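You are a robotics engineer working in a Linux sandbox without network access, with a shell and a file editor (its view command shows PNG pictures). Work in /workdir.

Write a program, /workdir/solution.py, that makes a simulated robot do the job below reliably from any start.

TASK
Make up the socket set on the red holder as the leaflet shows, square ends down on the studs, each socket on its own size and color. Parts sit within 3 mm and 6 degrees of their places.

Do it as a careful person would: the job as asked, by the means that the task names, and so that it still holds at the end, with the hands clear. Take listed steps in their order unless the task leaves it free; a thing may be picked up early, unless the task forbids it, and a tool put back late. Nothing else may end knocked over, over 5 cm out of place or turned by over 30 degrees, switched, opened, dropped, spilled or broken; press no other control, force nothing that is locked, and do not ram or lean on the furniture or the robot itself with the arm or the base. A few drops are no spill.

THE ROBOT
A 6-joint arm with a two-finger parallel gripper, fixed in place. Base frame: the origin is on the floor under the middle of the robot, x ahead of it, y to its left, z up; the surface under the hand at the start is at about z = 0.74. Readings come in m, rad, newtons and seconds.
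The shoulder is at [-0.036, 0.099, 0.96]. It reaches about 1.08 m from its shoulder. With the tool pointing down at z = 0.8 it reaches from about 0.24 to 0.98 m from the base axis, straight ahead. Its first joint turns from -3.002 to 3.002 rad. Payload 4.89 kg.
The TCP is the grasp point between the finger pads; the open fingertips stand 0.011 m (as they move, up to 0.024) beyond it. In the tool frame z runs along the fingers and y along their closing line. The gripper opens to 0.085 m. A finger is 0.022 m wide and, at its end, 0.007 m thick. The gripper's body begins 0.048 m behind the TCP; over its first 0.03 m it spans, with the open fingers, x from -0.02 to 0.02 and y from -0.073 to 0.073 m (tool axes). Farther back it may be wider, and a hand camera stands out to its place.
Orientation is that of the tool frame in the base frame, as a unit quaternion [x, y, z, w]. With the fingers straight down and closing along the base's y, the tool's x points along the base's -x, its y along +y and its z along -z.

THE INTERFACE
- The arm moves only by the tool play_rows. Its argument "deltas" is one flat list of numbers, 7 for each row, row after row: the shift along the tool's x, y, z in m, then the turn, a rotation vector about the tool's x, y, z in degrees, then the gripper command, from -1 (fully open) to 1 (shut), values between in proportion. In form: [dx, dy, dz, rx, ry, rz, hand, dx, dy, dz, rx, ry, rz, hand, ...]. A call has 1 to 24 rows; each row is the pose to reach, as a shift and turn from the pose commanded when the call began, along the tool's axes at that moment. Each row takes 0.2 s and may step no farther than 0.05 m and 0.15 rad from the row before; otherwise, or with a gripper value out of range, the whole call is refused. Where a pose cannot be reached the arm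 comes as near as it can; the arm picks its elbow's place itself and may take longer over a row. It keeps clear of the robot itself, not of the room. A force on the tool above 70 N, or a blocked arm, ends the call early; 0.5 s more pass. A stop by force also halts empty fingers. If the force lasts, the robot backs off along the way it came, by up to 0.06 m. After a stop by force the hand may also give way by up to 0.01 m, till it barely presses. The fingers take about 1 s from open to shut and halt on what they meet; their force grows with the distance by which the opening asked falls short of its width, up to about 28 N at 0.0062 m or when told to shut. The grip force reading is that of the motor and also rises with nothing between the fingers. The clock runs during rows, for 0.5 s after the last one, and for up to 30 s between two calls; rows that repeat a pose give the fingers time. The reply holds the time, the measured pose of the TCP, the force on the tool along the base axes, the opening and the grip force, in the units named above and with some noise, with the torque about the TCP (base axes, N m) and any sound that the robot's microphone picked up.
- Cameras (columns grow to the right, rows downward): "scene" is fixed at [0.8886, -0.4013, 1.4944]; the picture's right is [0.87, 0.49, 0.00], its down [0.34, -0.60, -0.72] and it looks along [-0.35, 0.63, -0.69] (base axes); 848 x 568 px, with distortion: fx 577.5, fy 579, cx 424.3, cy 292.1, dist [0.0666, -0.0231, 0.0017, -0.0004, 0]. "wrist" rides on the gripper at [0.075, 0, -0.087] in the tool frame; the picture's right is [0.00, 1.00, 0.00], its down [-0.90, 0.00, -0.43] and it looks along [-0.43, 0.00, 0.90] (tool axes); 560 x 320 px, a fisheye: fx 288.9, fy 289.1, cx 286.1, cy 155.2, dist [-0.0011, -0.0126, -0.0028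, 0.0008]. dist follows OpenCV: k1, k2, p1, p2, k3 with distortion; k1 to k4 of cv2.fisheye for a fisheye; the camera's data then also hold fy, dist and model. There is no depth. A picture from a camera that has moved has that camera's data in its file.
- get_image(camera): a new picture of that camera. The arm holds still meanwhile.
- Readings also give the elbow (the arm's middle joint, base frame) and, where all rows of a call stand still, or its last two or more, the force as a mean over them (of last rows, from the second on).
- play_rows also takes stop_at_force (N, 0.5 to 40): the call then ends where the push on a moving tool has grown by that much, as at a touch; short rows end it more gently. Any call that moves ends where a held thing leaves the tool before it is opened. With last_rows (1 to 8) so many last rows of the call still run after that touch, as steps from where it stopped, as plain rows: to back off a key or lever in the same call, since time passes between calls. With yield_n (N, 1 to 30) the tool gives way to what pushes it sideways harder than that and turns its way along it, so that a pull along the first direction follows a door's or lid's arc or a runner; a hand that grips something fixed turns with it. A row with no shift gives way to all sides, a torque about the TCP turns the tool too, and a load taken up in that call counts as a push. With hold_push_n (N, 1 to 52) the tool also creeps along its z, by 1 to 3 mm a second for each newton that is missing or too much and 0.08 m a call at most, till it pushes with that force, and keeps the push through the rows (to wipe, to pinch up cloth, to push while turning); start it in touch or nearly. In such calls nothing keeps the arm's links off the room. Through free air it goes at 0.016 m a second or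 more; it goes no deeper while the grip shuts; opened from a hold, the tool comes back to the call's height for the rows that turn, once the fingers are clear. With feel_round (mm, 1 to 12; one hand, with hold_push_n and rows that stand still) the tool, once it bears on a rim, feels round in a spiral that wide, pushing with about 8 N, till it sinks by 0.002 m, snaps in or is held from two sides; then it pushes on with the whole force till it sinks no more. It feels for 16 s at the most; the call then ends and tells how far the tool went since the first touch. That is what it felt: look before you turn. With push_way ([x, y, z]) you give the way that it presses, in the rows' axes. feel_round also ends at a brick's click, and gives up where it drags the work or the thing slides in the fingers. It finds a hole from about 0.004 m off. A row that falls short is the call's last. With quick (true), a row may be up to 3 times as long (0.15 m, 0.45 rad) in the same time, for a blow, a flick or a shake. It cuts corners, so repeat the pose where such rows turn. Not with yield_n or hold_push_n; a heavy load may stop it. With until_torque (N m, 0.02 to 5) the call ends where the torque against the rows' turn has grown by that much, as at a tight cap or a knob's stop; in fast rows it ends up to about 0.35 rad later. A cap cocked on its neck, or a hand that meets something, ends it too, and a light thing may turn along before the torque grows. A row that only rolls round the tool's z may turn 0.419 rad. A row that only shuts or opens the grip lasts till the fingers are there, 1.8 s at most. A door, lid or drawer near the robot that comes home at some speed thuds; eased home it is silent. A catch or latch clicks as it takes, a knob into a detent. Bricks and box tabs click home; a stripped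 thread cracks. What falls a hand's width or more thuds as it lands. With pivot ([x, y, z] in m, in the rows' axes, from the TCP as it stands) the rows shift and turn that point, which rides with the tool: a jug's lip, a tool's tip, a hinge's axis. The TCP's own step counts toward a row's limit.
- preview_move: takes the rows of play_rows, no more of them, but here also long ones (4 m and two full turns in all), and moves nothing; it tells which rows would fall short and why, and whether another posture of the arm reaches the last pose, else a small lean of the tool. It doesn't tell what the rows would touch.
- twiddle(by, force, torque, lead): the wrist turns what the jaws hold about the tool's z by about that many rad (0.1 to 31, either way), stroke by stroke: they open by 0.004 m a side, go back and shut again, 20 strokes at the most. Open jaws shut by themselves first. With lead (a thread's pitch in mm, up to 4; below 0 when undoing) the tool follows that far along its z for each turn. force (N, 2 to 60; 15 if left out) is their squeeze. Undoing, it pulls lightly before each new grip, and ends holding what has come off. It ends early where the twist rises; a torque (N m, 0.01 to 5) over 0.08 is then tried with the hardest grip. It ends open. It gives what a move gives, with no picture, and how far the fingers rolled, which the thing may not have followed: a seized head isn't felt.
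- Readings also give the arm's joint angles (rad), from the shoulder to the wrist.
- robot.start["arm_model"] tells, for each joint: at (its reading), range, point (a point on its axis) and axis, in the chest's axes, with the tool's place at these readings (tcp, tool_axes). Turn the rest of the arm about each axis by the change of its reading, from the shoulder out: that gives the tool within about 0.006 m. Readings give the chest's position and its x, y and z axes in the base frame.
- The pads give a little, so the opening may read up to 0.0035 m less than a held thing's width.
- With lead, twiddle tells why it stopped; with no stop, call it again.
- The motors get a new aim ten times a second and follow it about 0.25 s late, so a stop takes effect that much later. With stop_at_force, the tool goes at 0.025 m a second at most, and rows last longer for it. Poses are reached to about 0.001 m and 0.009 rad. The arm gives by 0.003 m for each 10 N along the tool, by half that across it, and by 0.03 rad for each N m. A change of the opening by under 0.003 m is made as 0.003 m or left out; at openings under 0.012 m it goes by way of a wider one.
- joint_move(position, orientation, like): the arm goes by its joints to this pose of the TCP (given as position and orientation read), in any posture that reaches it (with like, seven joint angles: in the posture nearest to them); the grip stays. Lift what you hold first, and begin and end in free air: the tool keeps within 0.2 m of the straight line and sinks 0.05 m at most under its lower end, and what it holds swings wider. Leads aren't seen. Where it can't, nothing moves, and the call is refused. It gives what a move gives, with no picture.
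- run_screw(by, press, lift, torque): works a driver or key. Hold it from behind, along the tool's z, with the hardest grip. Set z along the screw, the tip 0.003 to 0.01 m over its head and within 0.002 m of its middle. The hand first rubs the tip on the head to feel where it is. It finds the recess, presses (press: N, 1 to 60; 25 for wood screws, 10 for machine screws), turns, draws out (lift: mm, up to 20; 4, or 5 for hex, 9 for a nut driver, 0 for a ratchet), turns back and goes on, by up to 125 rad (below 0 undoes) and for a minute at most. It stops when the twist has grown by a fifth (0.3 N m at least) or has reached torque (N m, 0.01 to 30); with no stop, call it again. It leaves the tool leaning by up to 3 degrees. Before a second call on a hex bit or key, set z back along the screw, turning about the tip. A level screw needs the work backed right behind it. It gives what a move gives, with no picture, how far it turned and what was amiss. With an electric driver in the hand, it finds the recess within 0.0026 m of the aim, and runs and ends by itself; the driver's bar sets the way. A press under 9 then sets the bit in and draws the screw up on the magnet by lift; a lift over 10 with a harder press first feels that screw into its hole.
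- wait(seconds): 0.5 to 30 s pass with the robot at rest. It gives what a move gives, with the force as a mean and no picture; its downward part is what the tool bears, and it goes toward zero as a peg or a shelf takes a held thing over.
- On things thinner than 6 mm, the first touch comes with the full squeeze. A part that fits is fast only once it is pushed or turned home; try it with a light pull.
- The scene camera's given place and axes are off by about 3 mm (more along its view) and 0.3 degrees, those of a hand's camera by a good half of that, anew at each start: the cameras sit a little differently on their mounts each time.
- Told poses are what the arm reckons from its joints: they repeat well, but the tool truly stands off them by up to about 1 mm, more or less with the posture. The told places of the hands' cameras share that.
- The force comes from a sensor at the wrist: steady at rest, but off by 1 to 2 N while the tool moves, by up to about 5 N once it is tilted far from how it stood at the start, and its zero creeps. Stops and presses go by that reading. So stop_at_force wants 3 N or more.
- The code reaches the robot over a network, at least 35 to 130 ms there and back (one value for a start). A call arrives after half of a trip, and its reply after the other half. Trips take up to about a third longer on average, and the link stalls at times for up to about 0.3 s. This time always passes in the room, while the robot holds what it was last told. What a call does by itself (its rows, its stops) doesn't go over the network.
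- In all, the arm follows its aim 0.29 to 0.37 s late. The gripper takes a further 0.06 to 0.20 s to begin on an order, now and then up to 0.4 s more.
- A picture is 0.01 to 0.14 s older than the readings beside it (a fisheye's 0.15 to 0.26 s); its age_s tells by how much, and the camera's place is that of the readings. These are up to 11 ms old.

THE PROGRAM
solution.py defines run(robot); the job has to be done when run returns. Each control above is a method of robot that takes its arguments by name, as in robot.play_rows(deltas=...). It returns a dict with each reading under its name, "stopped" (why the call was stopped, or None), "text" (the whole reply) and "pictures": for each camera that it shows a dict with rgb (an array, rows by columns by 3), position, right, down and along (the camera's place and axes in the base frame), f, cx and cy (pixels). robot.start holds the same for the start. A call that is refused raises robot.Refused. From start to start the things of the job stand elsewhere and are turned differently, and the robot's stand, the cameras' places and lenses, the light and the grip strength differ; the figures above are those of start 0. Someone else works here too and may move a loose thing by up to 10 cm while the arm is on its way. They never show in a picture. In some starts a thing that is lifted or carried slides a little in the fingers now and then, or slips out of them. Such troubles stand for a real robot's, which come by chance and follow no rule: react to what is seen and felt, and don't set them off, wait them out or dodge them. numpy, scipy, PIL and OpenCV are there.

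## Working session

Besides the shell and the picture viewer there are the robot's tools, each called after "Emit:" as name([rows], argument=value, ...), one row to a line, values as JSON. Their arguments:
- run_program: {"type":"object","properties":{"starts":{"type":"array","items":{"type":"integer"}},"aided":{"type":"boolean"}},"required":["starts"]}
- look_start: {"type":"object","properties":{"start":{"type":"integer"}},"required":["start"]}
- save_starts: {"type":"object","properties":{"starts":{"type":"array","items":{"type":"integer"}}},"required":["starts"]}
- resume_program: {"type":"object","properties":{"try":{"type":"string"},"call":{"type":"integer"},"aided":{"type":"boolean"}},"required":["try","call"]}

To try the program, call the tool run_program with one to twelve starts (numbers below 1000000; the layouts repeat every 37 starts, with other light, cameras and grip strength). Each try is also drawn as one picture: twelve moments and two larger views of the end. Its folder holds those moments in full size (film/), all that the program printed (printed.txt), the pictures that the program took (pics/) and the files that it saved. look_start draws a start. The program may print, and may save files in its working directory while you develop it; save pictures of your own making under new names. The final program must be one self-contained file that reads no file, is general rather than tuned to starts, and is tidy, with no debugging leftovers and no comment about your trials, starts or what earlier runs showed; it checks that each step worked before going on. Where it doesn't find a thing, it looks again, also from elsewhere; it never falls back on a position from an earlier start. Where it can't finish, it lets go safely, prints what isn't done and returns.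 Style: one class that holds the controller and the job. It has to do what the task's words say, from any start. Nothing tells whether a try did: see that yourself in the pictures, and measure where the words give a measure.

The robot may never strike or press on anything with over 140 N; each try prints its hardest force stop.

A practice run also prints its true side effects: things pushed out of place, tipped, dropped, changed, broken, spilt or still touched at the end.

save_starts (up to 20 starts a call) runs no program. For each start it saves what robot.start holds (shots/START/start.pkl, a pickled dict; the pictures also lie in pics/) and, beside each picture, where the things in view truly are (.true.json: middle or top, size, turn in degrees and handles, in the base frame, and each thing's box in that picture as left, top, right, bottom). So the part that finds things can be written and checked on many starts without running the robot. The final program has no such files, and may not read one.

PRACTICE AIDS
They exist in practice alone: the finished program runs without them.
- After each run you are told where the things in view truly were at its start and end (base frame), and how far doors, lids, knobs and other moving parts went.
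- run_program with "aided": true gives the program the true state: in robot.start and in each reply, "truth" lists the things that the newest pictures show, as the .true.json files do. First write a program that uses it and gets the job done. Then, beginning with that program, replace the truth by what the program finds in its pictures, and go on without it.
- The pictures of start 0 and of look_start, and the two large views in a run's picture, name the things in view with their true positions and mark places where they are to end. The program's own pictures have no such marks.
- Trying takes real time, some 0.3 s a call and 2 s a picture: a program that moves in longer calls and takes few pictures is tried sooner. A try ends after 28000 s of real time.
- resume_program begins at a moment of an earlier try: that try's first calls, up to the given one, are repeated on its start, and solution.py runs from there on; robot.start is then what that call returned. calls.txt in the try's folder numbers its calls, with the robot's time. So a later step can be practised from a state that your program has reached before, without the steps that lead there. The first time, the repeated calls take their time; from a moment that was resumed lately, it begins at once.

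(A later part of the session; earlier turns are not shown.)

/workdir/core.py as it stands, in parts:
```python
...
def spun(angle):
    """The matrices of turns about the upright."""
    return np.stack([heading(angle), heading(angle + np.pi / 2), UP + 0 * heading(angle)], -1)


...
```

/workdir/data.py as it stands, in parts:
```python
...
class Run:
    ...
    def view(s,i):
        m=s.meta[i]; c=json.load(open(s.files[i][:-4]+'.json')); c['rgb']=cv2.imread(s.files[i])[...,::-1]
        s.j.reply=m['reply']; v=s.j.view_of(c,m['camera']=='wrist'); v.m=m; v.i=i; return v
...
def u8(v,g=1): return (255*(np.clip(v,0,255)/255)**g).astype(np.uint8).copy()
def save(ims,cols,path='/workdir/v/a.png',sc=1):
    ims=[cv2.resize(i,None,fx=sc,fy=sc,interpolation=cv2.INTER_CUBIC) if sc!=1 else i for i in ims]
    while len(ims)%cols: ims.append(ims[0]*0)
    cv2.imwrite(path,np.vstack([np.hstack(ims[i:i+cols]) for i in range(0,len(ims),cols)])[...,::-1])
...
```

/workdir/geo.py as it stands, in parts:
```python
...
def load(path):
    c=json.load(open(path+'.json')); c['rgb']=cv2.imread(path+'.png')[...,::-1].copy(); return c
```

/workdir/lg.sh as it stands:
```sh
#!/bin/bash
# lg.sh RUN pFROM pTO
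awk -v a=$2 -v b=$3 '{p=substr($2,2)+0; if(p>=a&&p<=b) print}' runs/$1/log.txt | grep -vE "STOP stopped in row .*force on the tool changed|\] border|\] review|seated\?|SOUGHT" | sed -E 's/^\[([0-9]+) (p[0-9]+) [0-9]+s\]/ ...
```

```bash
cd /workdir; cat devjob.py; cat data.py; ls runs | tail -12; ls runs/026_start43 | head
```

```text
"development wrapper: logs; with aided runs also notes the errors against the truth"
import pickle, traceback, time
from core import *
def tname(p):
    return {'adapter':'square drive adapter','extension':'short extension','ratchet':'half inch ratchet'}.get(p.kind) or f"{COLOURS[p.size]} banded {'deep ' if p.kind=='deep' else ''}socket"
def truth_pose(p,t):
    c=np.array(t['centre']); yaw=t['yaw']*DEG
    if p.kind=='ratchet': return c-heading(yaw)*0.1045-UP*0.0175,UP,yaw
    return c-UP*p.height/2,UP,yaw
def fmt(x):
    if isinstance(x,(float,np.floating)): return f'{x:.4g}'
    if isinstance(x,np.ndarray): return '['+' '.join(f'{v:.3f}'.rstrip('0') for v in x.ravel())+']'
    if isinstance(x,(list,tuple)): return '('+' '.join(fmt(v) for v in x)+')'
    return str(x)
class Logged(SocketSet):
    stage='start'; drop_in=None
    def __init__(s,robot):
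        s.log=[]; s.meta=[]; s.truth={}; s.ncall=0; s.t0=time.time()
        class Wrap:
            start=robot.start; Refused=robot.Refused
            def __getattr__(_,n):
                def f(**k):
                    if n=='play_rows' and s.held and s.drop_in is not None:
                        d=np.reshape(k['deltas'],(-1,7)).copy()
                        if s.drop_in<len(d):
                            at=s.drop_in; s.drop_in=None; d=d[:at+4]; d[at:,6]=1-2*min(s.held.width+0.008,FULL_OPENING)/FULL_OPENING
                            robot.play_rows(deltas=[float(x) for x in d.ravel()]); s.note('TEST DROP',s.held.part.name)
                            r=robot.play_rows(deltas=[0.,0,0,0,0,0,1]*3); s.ncall+=2; r['stopped']='test drop'; return r
                        s.drop_in-=len(d)
                    r=getattr(robot,n)(**k); s.ncall+=1
                    if r.get('stopped'): s.note('STOP',r['stopped'][:150],r['contact_force'])
                    if n=='get_image': s.absorb(r)
                    return r
                return f
        super().__init__(Wrap()); s.absorb(robot.start)
    def absorb(s,r):
        s.last_truth=r.get('truth')
        for t in r.get('truth') or []: s.truth[t['name']]=t
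    def note(s,*w):
        s.log.append(f"[{s.ncall} p{len(s.meta)} {s.reply['time_s']:.0f}s] "+' '.join(fmt(x) for x in w))
    def look(s,camera='wrist'):
        v=super().look(camera)
        s.meta.append(dict(call=s.ncall,camera=camera,stage=s.stage,truth=s.last_truth,mount=s.mount.copy(),holder=s.holder,leaflet=s.leaflet,rest=s.rest,table=s.table,
            reply={k:s.reply[k] for k in ('position','orientation','gripper_width','elbow')},
            parts=[(p.foot,p.turn,p.seated) for p in s.parts],
            held=s.held and dict(vars(s.held),part=[p is s.held.part for p in s.parts].index(True))))
        return v
    def now(s,part):
        for t in s.last_truth or []:
            if t['name']==tname(part): return t
    def fit(s,part):
        s.stage=part.name; s.note('--',part.name); super().fit(part)
    def seek(s,part):
        s.stage='seek '+part.name; s.note('SEEK',part.name,part.last_place); super().seek(part); s.note('SOUGHT',part.foot is not None and (middle_of(part),part.turn[:,2]),s.truth.get(tname(part)))
    def check_seats(s,parts):
        s.stage='check'; super().check_seats(parts)
    def inspect(s,part):
        super().inspect(part); t=s.now(part)
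        if t: s.note('true-mine',np.round((t['centre']-middle_of(part))/MM,1),'tilt',t['tilt'],'yaw',round(wrap(t['yaw']*DEG-bearing_of(part.turn[:,0]),np.pi/2)/DEG))
    def check_holder(s,view):
        t=s.now(s.held.part)
        if t: s.note('held true-mine',np.round((t['centre']-middle_of(s.carried()))/MM,1),'tilt',t['tilt'])
        super().check_holder(view)
    def pick(s,g):
        s.note('pick',g.pose[:3],np.round(g.pose[3:]/DEG),'w',g.width,'room',s.shaft_clearance([g.pose],g,g.gap)[0],'gap',g.gap); return super().pick(g)
    def glide(s,*goals,speed=0.22):
        p0=s.pose.copy()
        try: super().glide(*goals,speed=speed)
        except Trouble as t:
            if 'slipped' not in str(t): s.note('GLIDE',p0,list(goals),'at',s.measured_pose(),np.array(s.reply['joint angles']),s.reply['text'][:300])
            raise
    def put(s,pose):
        s.note('PUT',pose[:3],np.round(pose[3:]/DEG)); super().put(pose)
    def go(s,f=None):
        try: (f or s.work)()
        except Exception: s.note(traceback.format_exc()); print(traceback.format_exc()[-500:])
        pickle.dump(dict(meta=s.meta,mount=s.mount,holder=s.holder),open('meta.pkl','wb')); open('log.txt','w').write('\n'.join(s.log)+'\n')
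        print('calls',s.ncall,'pics',len(s.meta),'sim',round(s.reply['time_s']),'real',round(time.time()-s.t0)); print('\n'.join(l[:85] for l in s.log if 'TROUBLE' in l)[:500])

class Stress(Logged):
    "lets go of parts on purpose at a random moment of their carry to the seat"
    share=1.0; dropped=(); lo=0.1; times=1; seed=0; arm=False; kinds=('deep','short','adapter','extension','ratchet')
    def seat(s,yaw):
        p=s.held.part; s.arm=p.kind in s.kinds and s.dropped.count(p.name)<s.times
        try: super().seat(yaw)
        finally: s.arm=False
    def glide(s,*goals,speed=0.22):
        if s.held and speed==0.14 and s.arm:
            s.dropped+=(s.held.part.name,); s.arm=False
            if not hasattr(s,'rng'): s.rng=np.random.default_rng(int(abs(s.holder[0])*1e6)+s.seed)
            if s.rng.random()<s.share:
                P=np.array([s.pose,*goals]); n=sum(int(max(np.linalg.norm(c[:3])/0.028,np.abs(c[3:]).sum()/0.13))+3 for c in np.diff(P,axis=0) if np.abs(c).max()>1e-4)
                s.drop_in=int(s.rng.uniform(s.lo,0.9)*n); s.held.part.misses=1
        try: super().glide(*goals,speed=speed)
        finally: s.drop_in=None
    def rest_of_work(s):
        for step in s.steps+[s.parts]:
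            if not all(p.seated for p in step): s.make_up(step)
        s.recover(); print('not seated',[p.name for p in s.parts if not p.seated])
def restore(s,run,i):
    "the program's state as it was at picture i of a run; resume at call meta[i]['call']"
    import glob
    p=pickle.load(open(glob.glob(f'/workdir/runs/{run}')[0]+'/meta.pkl','rb')); m=p['meta'][i]
    s.mount=p['mount']; s.holder=m['holder']; s.leaflet=m['leaflet']; s.rest=m['rest']; s.table=m['table']
    for q,(f,t,st) in zip(s.parts,m['parts']): q.foot,q.turn,q.seated=f,t,st
    return s
import pickle,glob,json,os
from core import *
from devjob import tname, truth_pose
def job():
    st=pickle.load(open('/workdir/shots/0/start.pkl','rb')); return SocketSet(Record(start=st))
class Run:
    def __init__(s,d):
        s.d=d=d if '/' in d else (glob.glob(f'/workdir/runs/{d}')+glob.glob(f'/workdir/runs/{d}_*'))[0]
        p=pickle.load(open(d+'/meta.pkl','rb')); s.meta=p['meta']; s.mount=p['mount']; s.j=job(); s.j.mount=s.mount
        s.files=[f for f in sorted(glob.glob(d+'/pics/*.png'),key=lambda f:int(os.path.basename(f).split('_')[0])) if not os.path.basename(f).startswith('000')]
        s.files=s.files[-len(s.meta):] if len(s.files)>len(s.meta) else s.files
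    def view(s,i):
        m=s.meta[i]; c=json.load(open(s.files[i][:-4]+'.json')); c['rgb']=cv2.imread(s.files[i])[...,::-1]
        s.j.reply=m['reply']; v=s.j.view_of(c,m['camera']=='wrist'); v.m=m; v.i=i; return v
    def state(s,i):
        m=s.meta[i]; j=s.j; j.holder=m['holder']; j.leaflet=m['leaflet']; j.reply=m['reply']; j.steps=make_parts(); j.parts=sum(j.steps,[])
        if len(m['parts'][0])==4:
            old=j.parts[:7]+j.parts[7:14][::-1]+j.parts[14:]
            for p,(f,a,y,st) in zip(old,m['parts']): p.foot,p.turn,p.seated=f,(spun(y or 0) if a[2]>0.999 else poses_along(p,a,a)[1]),st
            h=m['held']; j.held=h and Record(part=old[h['part']],foot=h['foot'],turn=tool_axes((0,h['tilt'],0)).T@spun(h['spin']))
            return j
        for p,(f,t,st) in zip(j.parts,m['parts']): p.foot,p.turn,p.seated=f,t,st
        j.rest=m['rest']
        j.held=m['held'] and Record(**dict(m['held'],part=j.parts[m['held']['part']]))
        return j
    def truth(s,upto):
        T={}
        for m in s.meta[:upto+1]:
            for t in m['truth'] or []: T[t['name']]=t
        return T
def u8(v,g=1): return (255*(np.clip(v,0,255)/255)**g).astype(np.uint8).copy()
def save(ims,cols,path='/workdir/v/a.png',sc=1):
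    ims=[cv2.resize(i,None,fx=sc,fy=sc,interpolation=cv2.INTER_CUBIC) if sc!=1 else i for i in ims]
    while len(ims)%cols: ims.append(ims[0]*0)
    cv2.imwrite(path,np.vstack([np.hstack(ims[i:i+cols]) for i in range(0,len(ims),cols)])[...,::-1])
def at(run,i,k=None):
    "state after the inspection whose last picture is i-1"
    r=Run(run); j=r.state(i-1); j.table=r.meta[i-1]['table']; j.take_measured_pose(); j.note=lambda *w:0
    if k is not None:
        p=j.parts[k]; vs=j.prepare([r.view(i-2),r.view(i-1)],p); j.adopt(p,j.refine(p,vs)); return r,j,p
    return r,j
np.set_printoptions(precision=3,suppress=True,linewidth=200)
022_start40
023_start0
024_start0
025_start0
026_start12
026_start41
026_start42
026_start43
026_start44
026_start45
026_start46
026_start55
calls.txt
film
film.png
log.txt
meta.pkl
pics
printed.txt
solution.py
```

```bash
cd /workdir; cat > t_lat.py <<'E'
import re,sys,glob,pickle
from core import *
np.set_printoptions(precision=1,suppress=True,linewidth=200)
rows=[]
for d in sorted(sum([glob.glob(f'runs/{a}*') for a in sys.argv[1:]],[])):
    p=pickle.load(open(d+'/meta.pkl','rb')); H=p['holder']; name=None; F=[]
    for l in open(d+'/log.txt'):
        m=re.match(r'\[\d+ p(\d+) \d+s\] (.*)',l)
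        if not m: continue
        t=m[2]
        if t.startswith('-- '): name=t[3:]; F=[]
        if t.startswith('press'):
            h=float(t.split()[1]); f=np.array(re.findall(r'\[([^\]]*)\]',t)[1].split(),float); F.append((h,f))
            if h<1.5 and f[2]>8: rows.append((d[5:],name,len(F),f@spun(H[3]),f,F[0][0]))
for d in sorted(set(r[0] for r in rows)):
    R=[r for r in rows if r[0]==d and 'ratchet' not in r[1]]
    print(d,'mean base F',np.mean([r[4][:2] for r in R],0),'max',max(np.hypot(*r[4][:2]) for r in R).round(1),'n presses',[r[2] for r in R],'top',sum(r[5]>13 for r in R))
for n in dict.fromkeys(r[1] for r in rows):
    R=[r for r in rows if r[1]==n]; print(n,len(R),np.mean([r[3][:2] for r in R],0),np.std([r[3][:2] for r in R],0))
E
python t_lat.py 021 022 026
```

```text
021_start0 mean base F [0.1 1.3] max 6.0 n presses [5, 6, 5, 5, 5, 13, 13, 13, 13, 11, 13, 5] top 0
021_start11 mean base F [-0.4  0.1] max 6.4 n presses [5, 5, 5, 5, 5, 11, 13, 13, 5, 13, 13, 5, 19, 5] top 0
021_start12 mean base F [-1.   1.6] max 4.8 n presses [6, 8, 5, 5, 14, 13, 10, 14] top 0
021_start13 mean base F [-1.5  2.1] max 6.0 n presses [5, 8, 5, 5, 5, 5, 13, 5, 13, 10, 13, 11, 5] top 0
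021_start14 mean base F [-3.  -1.9] max 6.9 n presses [5, 5, 5, 5, 5, 5, 5, 13, 5, 13, 5, 5, 10, 13, 22, 5] top 0
021_start15 mean base F [-4.6 -2.2] max 8.8 n presses [5, 5, 5, 9, 5, 5, 5, 5, 5, 5, 5, 5, 11] top 0
021_start16 mean base F [-1.5 -0.7] max 5.8 n presses [5, 5, 5, 5, 5, 5, 13, 10, 5, 11, 5, 13, 5, 13, 5] top 0
021_start2 mean base F [-2.9  0.6] max 5.9 n presses [5, 6, 5, 6, 5, 5, 5, 8, 10, 10, 10, 5, 5, 13, 23, 5] top 0
022_start17 mean base F [-3.   0.2] max 7.5 n presses [5, 5, 5, 5, 5, 5, 5, 13, 10, 5, 10, 5, 5, 10, 8, 5] top 0
022_start18 mean base F [-1.2  0.9] max 5.3 n presses [5, 5, 6, 5, 5, 5, 5, 5, 10, 14, 15, 5, 5, 10, 11, 11, 5, 5, 5] top 0
022_start19 mean base F [-3.2 -2.2] max 7.7 n presses [5, 5, 5, 5, 5, 5, 14, 10, 10, 5, 13, 18, 5] top 0
022_start20 mean base F [-0.5  0.4] max 4.8 n presses [5, 5, 10, 13, 10, 13, 11, 10, 10, 11, 5] top 1
022_start21 mean base F [-1.  -1.5] max 4.1 n presses [5, 5, 5, 9, 5, 5, 10, 5, 10, 13, 5, 13, 23] top 0
022_start22 mean base F [-2.7  0.4] max 5.6 n presses [5, 5, 5, 5, 5, 10, 5, 5, 10, 13, 10, 5] top 0
022_start23 mean base F [-0.6  0.5] max 3.5 n presses [5, 5, 5, 5, 5, 5, 10, 10, 13, 10, 10, 13, 10, 24, 5] top 0
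022_start24 mean base F [-0.7  1.6] max 5.3 n presses [8, 8, 5, 5, 9, 5, 14, 10, 10, 10, 10, 11, 11, 13] top 0
022_start25 mean base F [-2.3 -0.5] max 8.1 n presses [5, 8, 5, 5, 5, 5, 5, 13, 12, 5, 10, 13, 5, 21, 5] top 0
022_start40 mean base F [-3.8 -2.1] max 9.4 n presses [5, 5, 5, 5, 9, 5, 5, 5, 5, 5, 5, 10, 13, 5, 13, 5] top 0
026_start12 mean base F [-0.9  1.4] max 5.2 n presses [5, 5, 5, 10, 11, 13, 10, 5, 5] top 0
026_start41 mean base F [-1.5 -0.9] max 4.7 n presses [5, 8, 5, 5, 5, 5, 13, 5, 10, 5, 5, 5, 14, 12, 5] top 0
026_start42 mean base F [-4.8 -1.9] max 9.5 n presses [5, 5, 5, 5, 5, 5, 9, 5, 14, 10, 13, 8, 5, 10, 11, 5] top 0
026_start43 mean base F [-5.8 -1.2] max 8.9 n presses [5, 5, 5, 5, 9, 9, 5, 10, 13, 10, 9, 13, 13, 12, 5] top 0
026_start44 mean base F [-1.5 -1.2] max 6.2 n presses [5, 5, 5, 5, 5, 5, 5, 10, 10, 10, 10, 13, 13, 10, 11, 21, 5] top 0
026_start45 mean base F [-4.9 -1. ] max 8.9 n presses [5, 5, 5, 5, 5, 8, 9, 10, 5, 14, 10, 10, 13, 12, 5] top 0
026_start46 mean base F [-3.  -2.3] max 8.5 n presses [6, 5, 5, 5, 9, 5, 5, 5, 14, 13, 10, 10, 10, 5, 5] top 0
026_start55 mean base F [0.5 1.3] max 5.7 n presses [5, 5, 6, 5, 8, 10, 5, 5, 13, 10, 13, 5, 5, 5] top 0
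red deep socket 22 [-0.1 -1.7] [2.2 2.2]
orange deep socket 24 [-0.2 -1.3] [1.8 3. ]
yellow deep socket 22 [-0.5 -1.6] [1.8 3.4]
green deep socket 19 [-0.5 -2.1] [1.5 3.1]
purple deep socket 21 [-1.4 -1.2] [2.1 3.1]
white short socket 21 [-1.1 -1.8] [2.5 2.1]
purple short socket 25 [-1.5 -1.8] [2.4 2.9]
green short socket 24 [-1.9 -1.6] [1.7 2.4]
yellow short socket 28 [-1.  -1.6] [2.1 3.7]
red short socket 28 [-0.9 -1.3] [2.2 2.7]
adapter 21 [-1.4 -0.8] [2. 3.]
extension 22 [-0.8 -0.6] [1.9 2.8]
ratchet 23 [-2.5 -2.7] [1.4 1.9]
blue deep socket 21 [-0.8 -0.7] [1.7 3.3]
white deep socket 21 [-1.6 -1.3] [1.6 3.1]
blue short socket 24 [-1.6 -1.9] [2.3 3.2]
orange short socket 24 [-1.1 -1.4] [1.7 2.8]
```

```bash
cd /workdir; ./lg.sh 026_start43 96 175 170 | grep -v press | head -90; cat runs/026_start43/printed.txt | tail -12
```

```text
562 p97 inspect 0.7634 [-0.4 0.202 0.]
562 p97 pick [0.78 0.012 0.801] [-226. 0. 0.] w 0.014 room 0.03931 gap 0.005
565 p97 grip extension 0.014
573 p98 caught? extension 6.6
584 p101 -- ratchet
590 p104 inspect 0.763 [0.183 -0.804 0.]
590 p104 pick [0.626 0.176 0.786] [-46. 0. 0.] w 0.016 room 0.006627 gap 0.005
593 p104 grip ratchet 0.0161
594 p104 STOP stopped in row 9: the held thing left the tool; the commanded pose is now the measured one (-0.1 -0.3 1.5)
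594 p104 TROUBLE the ratchet slipped out of the fingers
596 p104 SEEK ratchet [0.641 0.161 0.811]
604 p108 candidate 0.6219 [0.606 0.127 0.755] [-0.473 -0.4 -0.785]
610 p111 checked 0.6843 [0.607 0.128 0.751] [-0.106 -0.079 -0.991]
610 p111 candidate 0.6111 [0.615 0.123 0.756] [-0.715 -0.638 0.287]
610 p111 candidate 0.5517 [0.619 0.121 0.756] [0.519 0.567 0.639]
610 p111 candidate 0.4953 [0.67 0.051 0.756] [-0.724 -0.507 0.468]
635 p123 candidate 0.6622 [0.608 0.127 0.752] [-0.21 -0.16 -0.964]
635 p123 checked 0.6832 [0.607 0.128 0.751] [-0.103 -0.076 -0.992]
635 p123 candidate 0.6598 [0.608 0.127 0.752] [-0.2 -0.156 -0.967]
635 p123 candidate 0.6559 [0.6 0.137 0.756] [-0.536 -0.531 0.656]
635 p123 candidate 0.6474 [0.602 0.134 0.756] [-0.536 -0.523 0.663]
683 p144 candidate 0.621 [0.599 0.124 0.756] [-0.683 -0.728 0.061]
683 p144 checked 0.6809 [0.607 0.128 0.751] [-0.114 -0.088 -0.99]
683 p144 candidate 0.6158 [0.6 0.124 0.756] [-0.688 -0.725 -0.036]
683 p144 candidate 0.5617 [0.613 0.123 0.756] [-0.585 -0.639 0.499]
683 p144 candidate 0.5504 [0.612 0.127 0.756] [0.621 0.622 0.477]
683 p144 -- ratchet
689 p147 inspect 0.6838 [-1.341 1.459 -0.]
689 p147 TROUBLE there is no room to grip the ratchet
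691 p147 SEEK ratchet [0.641 0.161 0.811]
699 p151 candidate 0.4906 [0.62 0.116 0.756] [-0.697 -0.535 0.478]
699 p151 candidate 0.3623 [0.638 0.097 0.756] [0.51 0.491 0.706]
699 p151 candidate 0.3175 [0.646 0.082 0.755] [0.753 0.655 0.06]
699 p151 candidate 0.3048 [0.654 0.078 0.766] [0.619 0.377 0.689]
724 p163 candidate 0.5934 [0.618 0.113 0.756] [0.744 0.667 0.034]
730 p166 checked 0.5059 [0.623 0.111 0.758] [0.305 0.378 0.874]
730 p166 candidate 0.5782 [0.621 0.11 0.756] [-0.742 -0.67 -0.028]
730 p166 candidate 0.4341 [0.57 0.151 0.756] [0.395 0.763 -0.511]
730 p166 candidate 0.3663 [0.562 0.156 0.751] [-0.027 -0.015 -1.]
Not done: ratchet.
calls 833 pics 209 sim 2462 real 2718
[378 p59 984s] TROUBLE the red short socket did not go onto its seat
[394 p61 1020s] TROUBLE the red short socket slipped out of the fingers
[449 p70 1166s] TROUBLE the red short socket did not go onto its seat
[522 p81 1342s] TROUBLE the extension slipped out of the fingers
[544 p89 1412s] TROUBLE the extension slipped out of the fingers
[594 p104 1542s] TROUBLE the ratchet slipped out of the fingers
[689 p147 1855s] TROUBLE there is no room to grip the ratchet
[794 p197 2272s] TROUBLE there is
```

```bash
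cd /workdir; cat t_drops.py; grep -c "slipped" runs/02[126]*/log.txt | tr '\n' ' '; grep "slipped" runs/02[126]*/log.txt | sed -E 's/.*TROUBLE the (.*) slipped.*/\1/' | sort | uniq -c
```

```text
"where dropped parts were let go and where they ended"
from data import *
import re,sys
for d in sorted(sum([glob.glob(f'/workdir/runs/{a}*') for a in sys.argv[1:]],[])):
    if not os.path.exists(d+'/log.txt'): continue
    L=open(d+'/log.txt').read().split('\n'); P=pickle.load(open(d+'/meta.pkl','rb')); H=P['holder']; j=job()
    loc=lambda p:(np.array(p)-H[:3])@spun(H[3])/MM
    for i,l in enumerate(L):
        m=re.search(r'TROUBLE the (.*) slipped',l)
        if not m: continue
        p=[q for q in j.parts if q.name==m[1]][0]
        s=next((x for x in L[i:] if 'SEEK '+m[1] in x),None); o=next((x for x in L[i:] if 'SOUGHT' in x),None)
        if not s or not o: continue
        a=loc([float(x) for x in re.findall(r'\[([^\]]*)\]',s)[1].split()]); z=re.findall(r'\[([^\]]*)\]',o)
        if 'SOUGHT False' in o: res='NONE'
        else:
            b=loc([float(x) for x in z[1].split()]); az=float(z[2].split()[2]); res=f"{'up' if az>0.97 else 'LY'} d{(b-a)[:2].round()}"
        print(os.path.basename(d).replace('start',''),p.kind[:5],p.size,'at',a[:2].round(),'h',round(a[2]-p.middle[2]/MM),res)
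runs/021_start0/log.txt:0 runs/021_start11/log.txt:0 runs/021_start12/log.txt:2 runs/021_start13/log.txt:0 runs/021_start14/log.txt:0 runs/021_start15/log.txt:1 runs/021_start16/log.txt:0 runs/021_start2/log.txt:0 runs/022_start17/log.txt:0 runs/022_start18/log.txt:0 runs/022_start19/log.txt:1 runs/022_start20/log.txt:2 runs/022_start21/log.txt:2 runs/022_start22/log.txt:4 runs/022_start23/log.txt:0 runs/022_start24/log.txt:0 runs/022_start25/log.txt:0 runs/022_start40/log.txt:0 runs/026_start12/log.txt:2 runs/026_start41/log.txt:0 runs/026_start42/log.txt:0 runs/026_start43/log.txt:4 runs/026_start44/log.txt:1 runs/026_start45/log.txt:3 runs/026_start46/log.txt:4 runs/026_start55/log.txt:0       2 adapter
      2 blue deep socket
      3 extension
      1 green short socket
      1 orange deep socket
      2 purple deep socket
      3 purple short socket
      3 ratchet
      2 red deep socket
      2 red short socket
      2 white deep socket
      2 white short socket
      1 yellow short socket
```

```bash
cd /workdir; python - <<'E'
from data import *
r=Run('026_start43')
save([u8(r.view(i).rgb) for i in (102,103,108,109,144,146)],2,sc=1.25)
E
```

```text
(no output)
```

View /workdir/v/a.png

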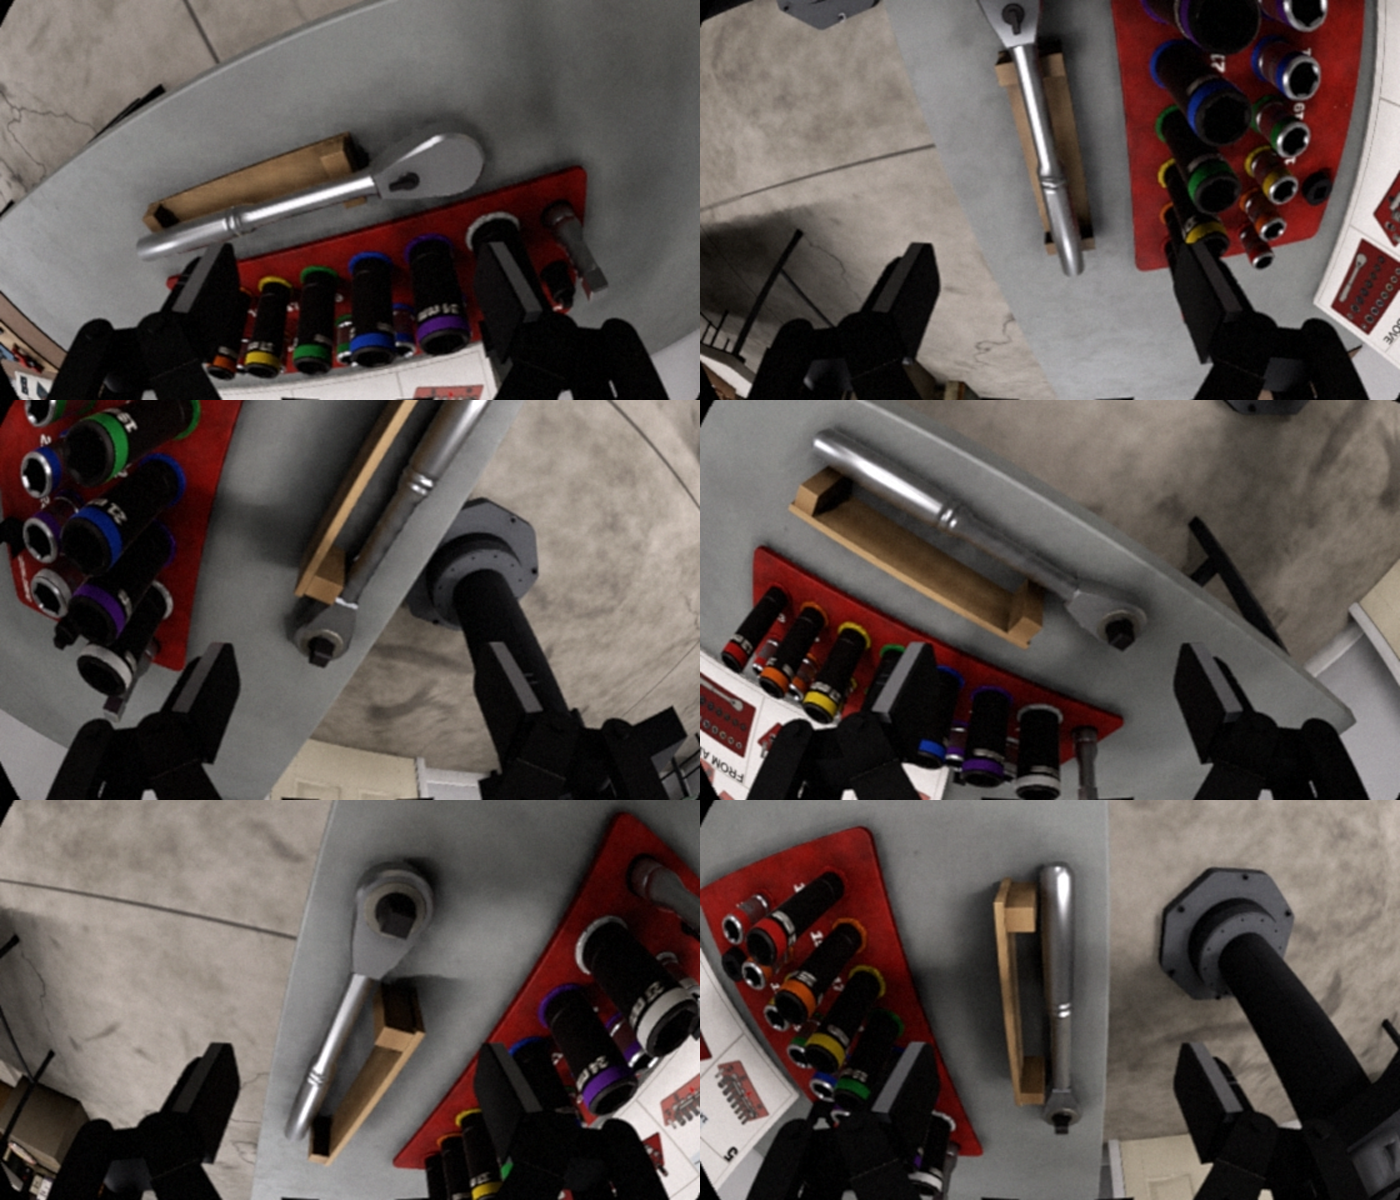

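```bash
cd /workdir; for d in runs/*; do n=$(grep -cE "ratchet slipped" $d/log.txt 2>/dev/null); if [ "${n:-0}" -gt 0 ]; then echo "$d $n $(grep -E 'Not done|made up|not seated' $d/printed.txt | tr '\n' ' ')"; grep -A1 "ratchet slipped" $d/log.txt | grep SEEK | cut -c1-90; grep "SOUGHT" $d/log.txt | tail -$n | cut -c1-100; fi; done
```

```text
runs/016_start10 1 Not done: yellow short socket, red short socket, extension. 
[1631 p527 4487s] SEEK ratchet [0.586 0.276 0.811]
[1698 p559 4680s] SOUGHT ([0.597 0.203 0.761] [0.507 -0.74 -0.442]) None
runs/016_start7 1 Not done: extension, ratchet. 
[1513 p465 4006s] SEEK ratchet [0.568 0.228 0.81]
[1671 p523 4471s] SOUGHT False None
runs/016_start8 1 Not done: extension, ratchet. 
[1784 p544 4920s] SEEK ratchet [0.536 0.226 0.811]
[1870 p585 5185s] SOUGHT ([0.483 0.16 0.768] [-0.685 -0.623 -0.377]) None
runs/016_start9 1 Not done: orange deep socket, adapter, ratchet. 
[1569 p519 4206s] SEEK ratchet [0.61 0.176 0.811]
[1672 p544 4471s] SOUGHT ([0.624 0.189 0.775] [0.292 0.195 -0.936]) None
runs/019_start5 2 not seated ['ratchet'] 
[404 p126 2060s] SEEK ratchet [0.613 0.329 0.809]
[531 p175 2495s] SEEK ratchet [0.616 0.332 0.811]
[894 p323 3615s] SOUGHT False None
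[908 p330 3683s] SOUGHT ([0.532 0.253 0.769] [-0.019 -0.019 -1.]) None
runs/022_start22 1 The socket set is made up. 
[472 p96 1199s] SEEK ratchet [0.495 0.275 0.811]
[563 p136 1496s] SOUGHT ([0.5 0.282 0.77] [0.605 0.62 0.5]) None
runs/026_start43 1 Not done: ratchet. 
[596 p104 1546s] SEEK ratchet [0.641 0.161 0.811]
[788 p194 2231s] SOUGHT ([0.606 0.129 0.751] [-0.139 -0.109 -0.984]) None
runs/026_start46 1 The socket set is made up. 
[461 p94 1222s] SEEK ratchet [0.61 0.176 0.81]
[475 p101 1278s] SOUGHT ([0.607 0.132 0.758] [0.282 0.176 0.943]) None
```

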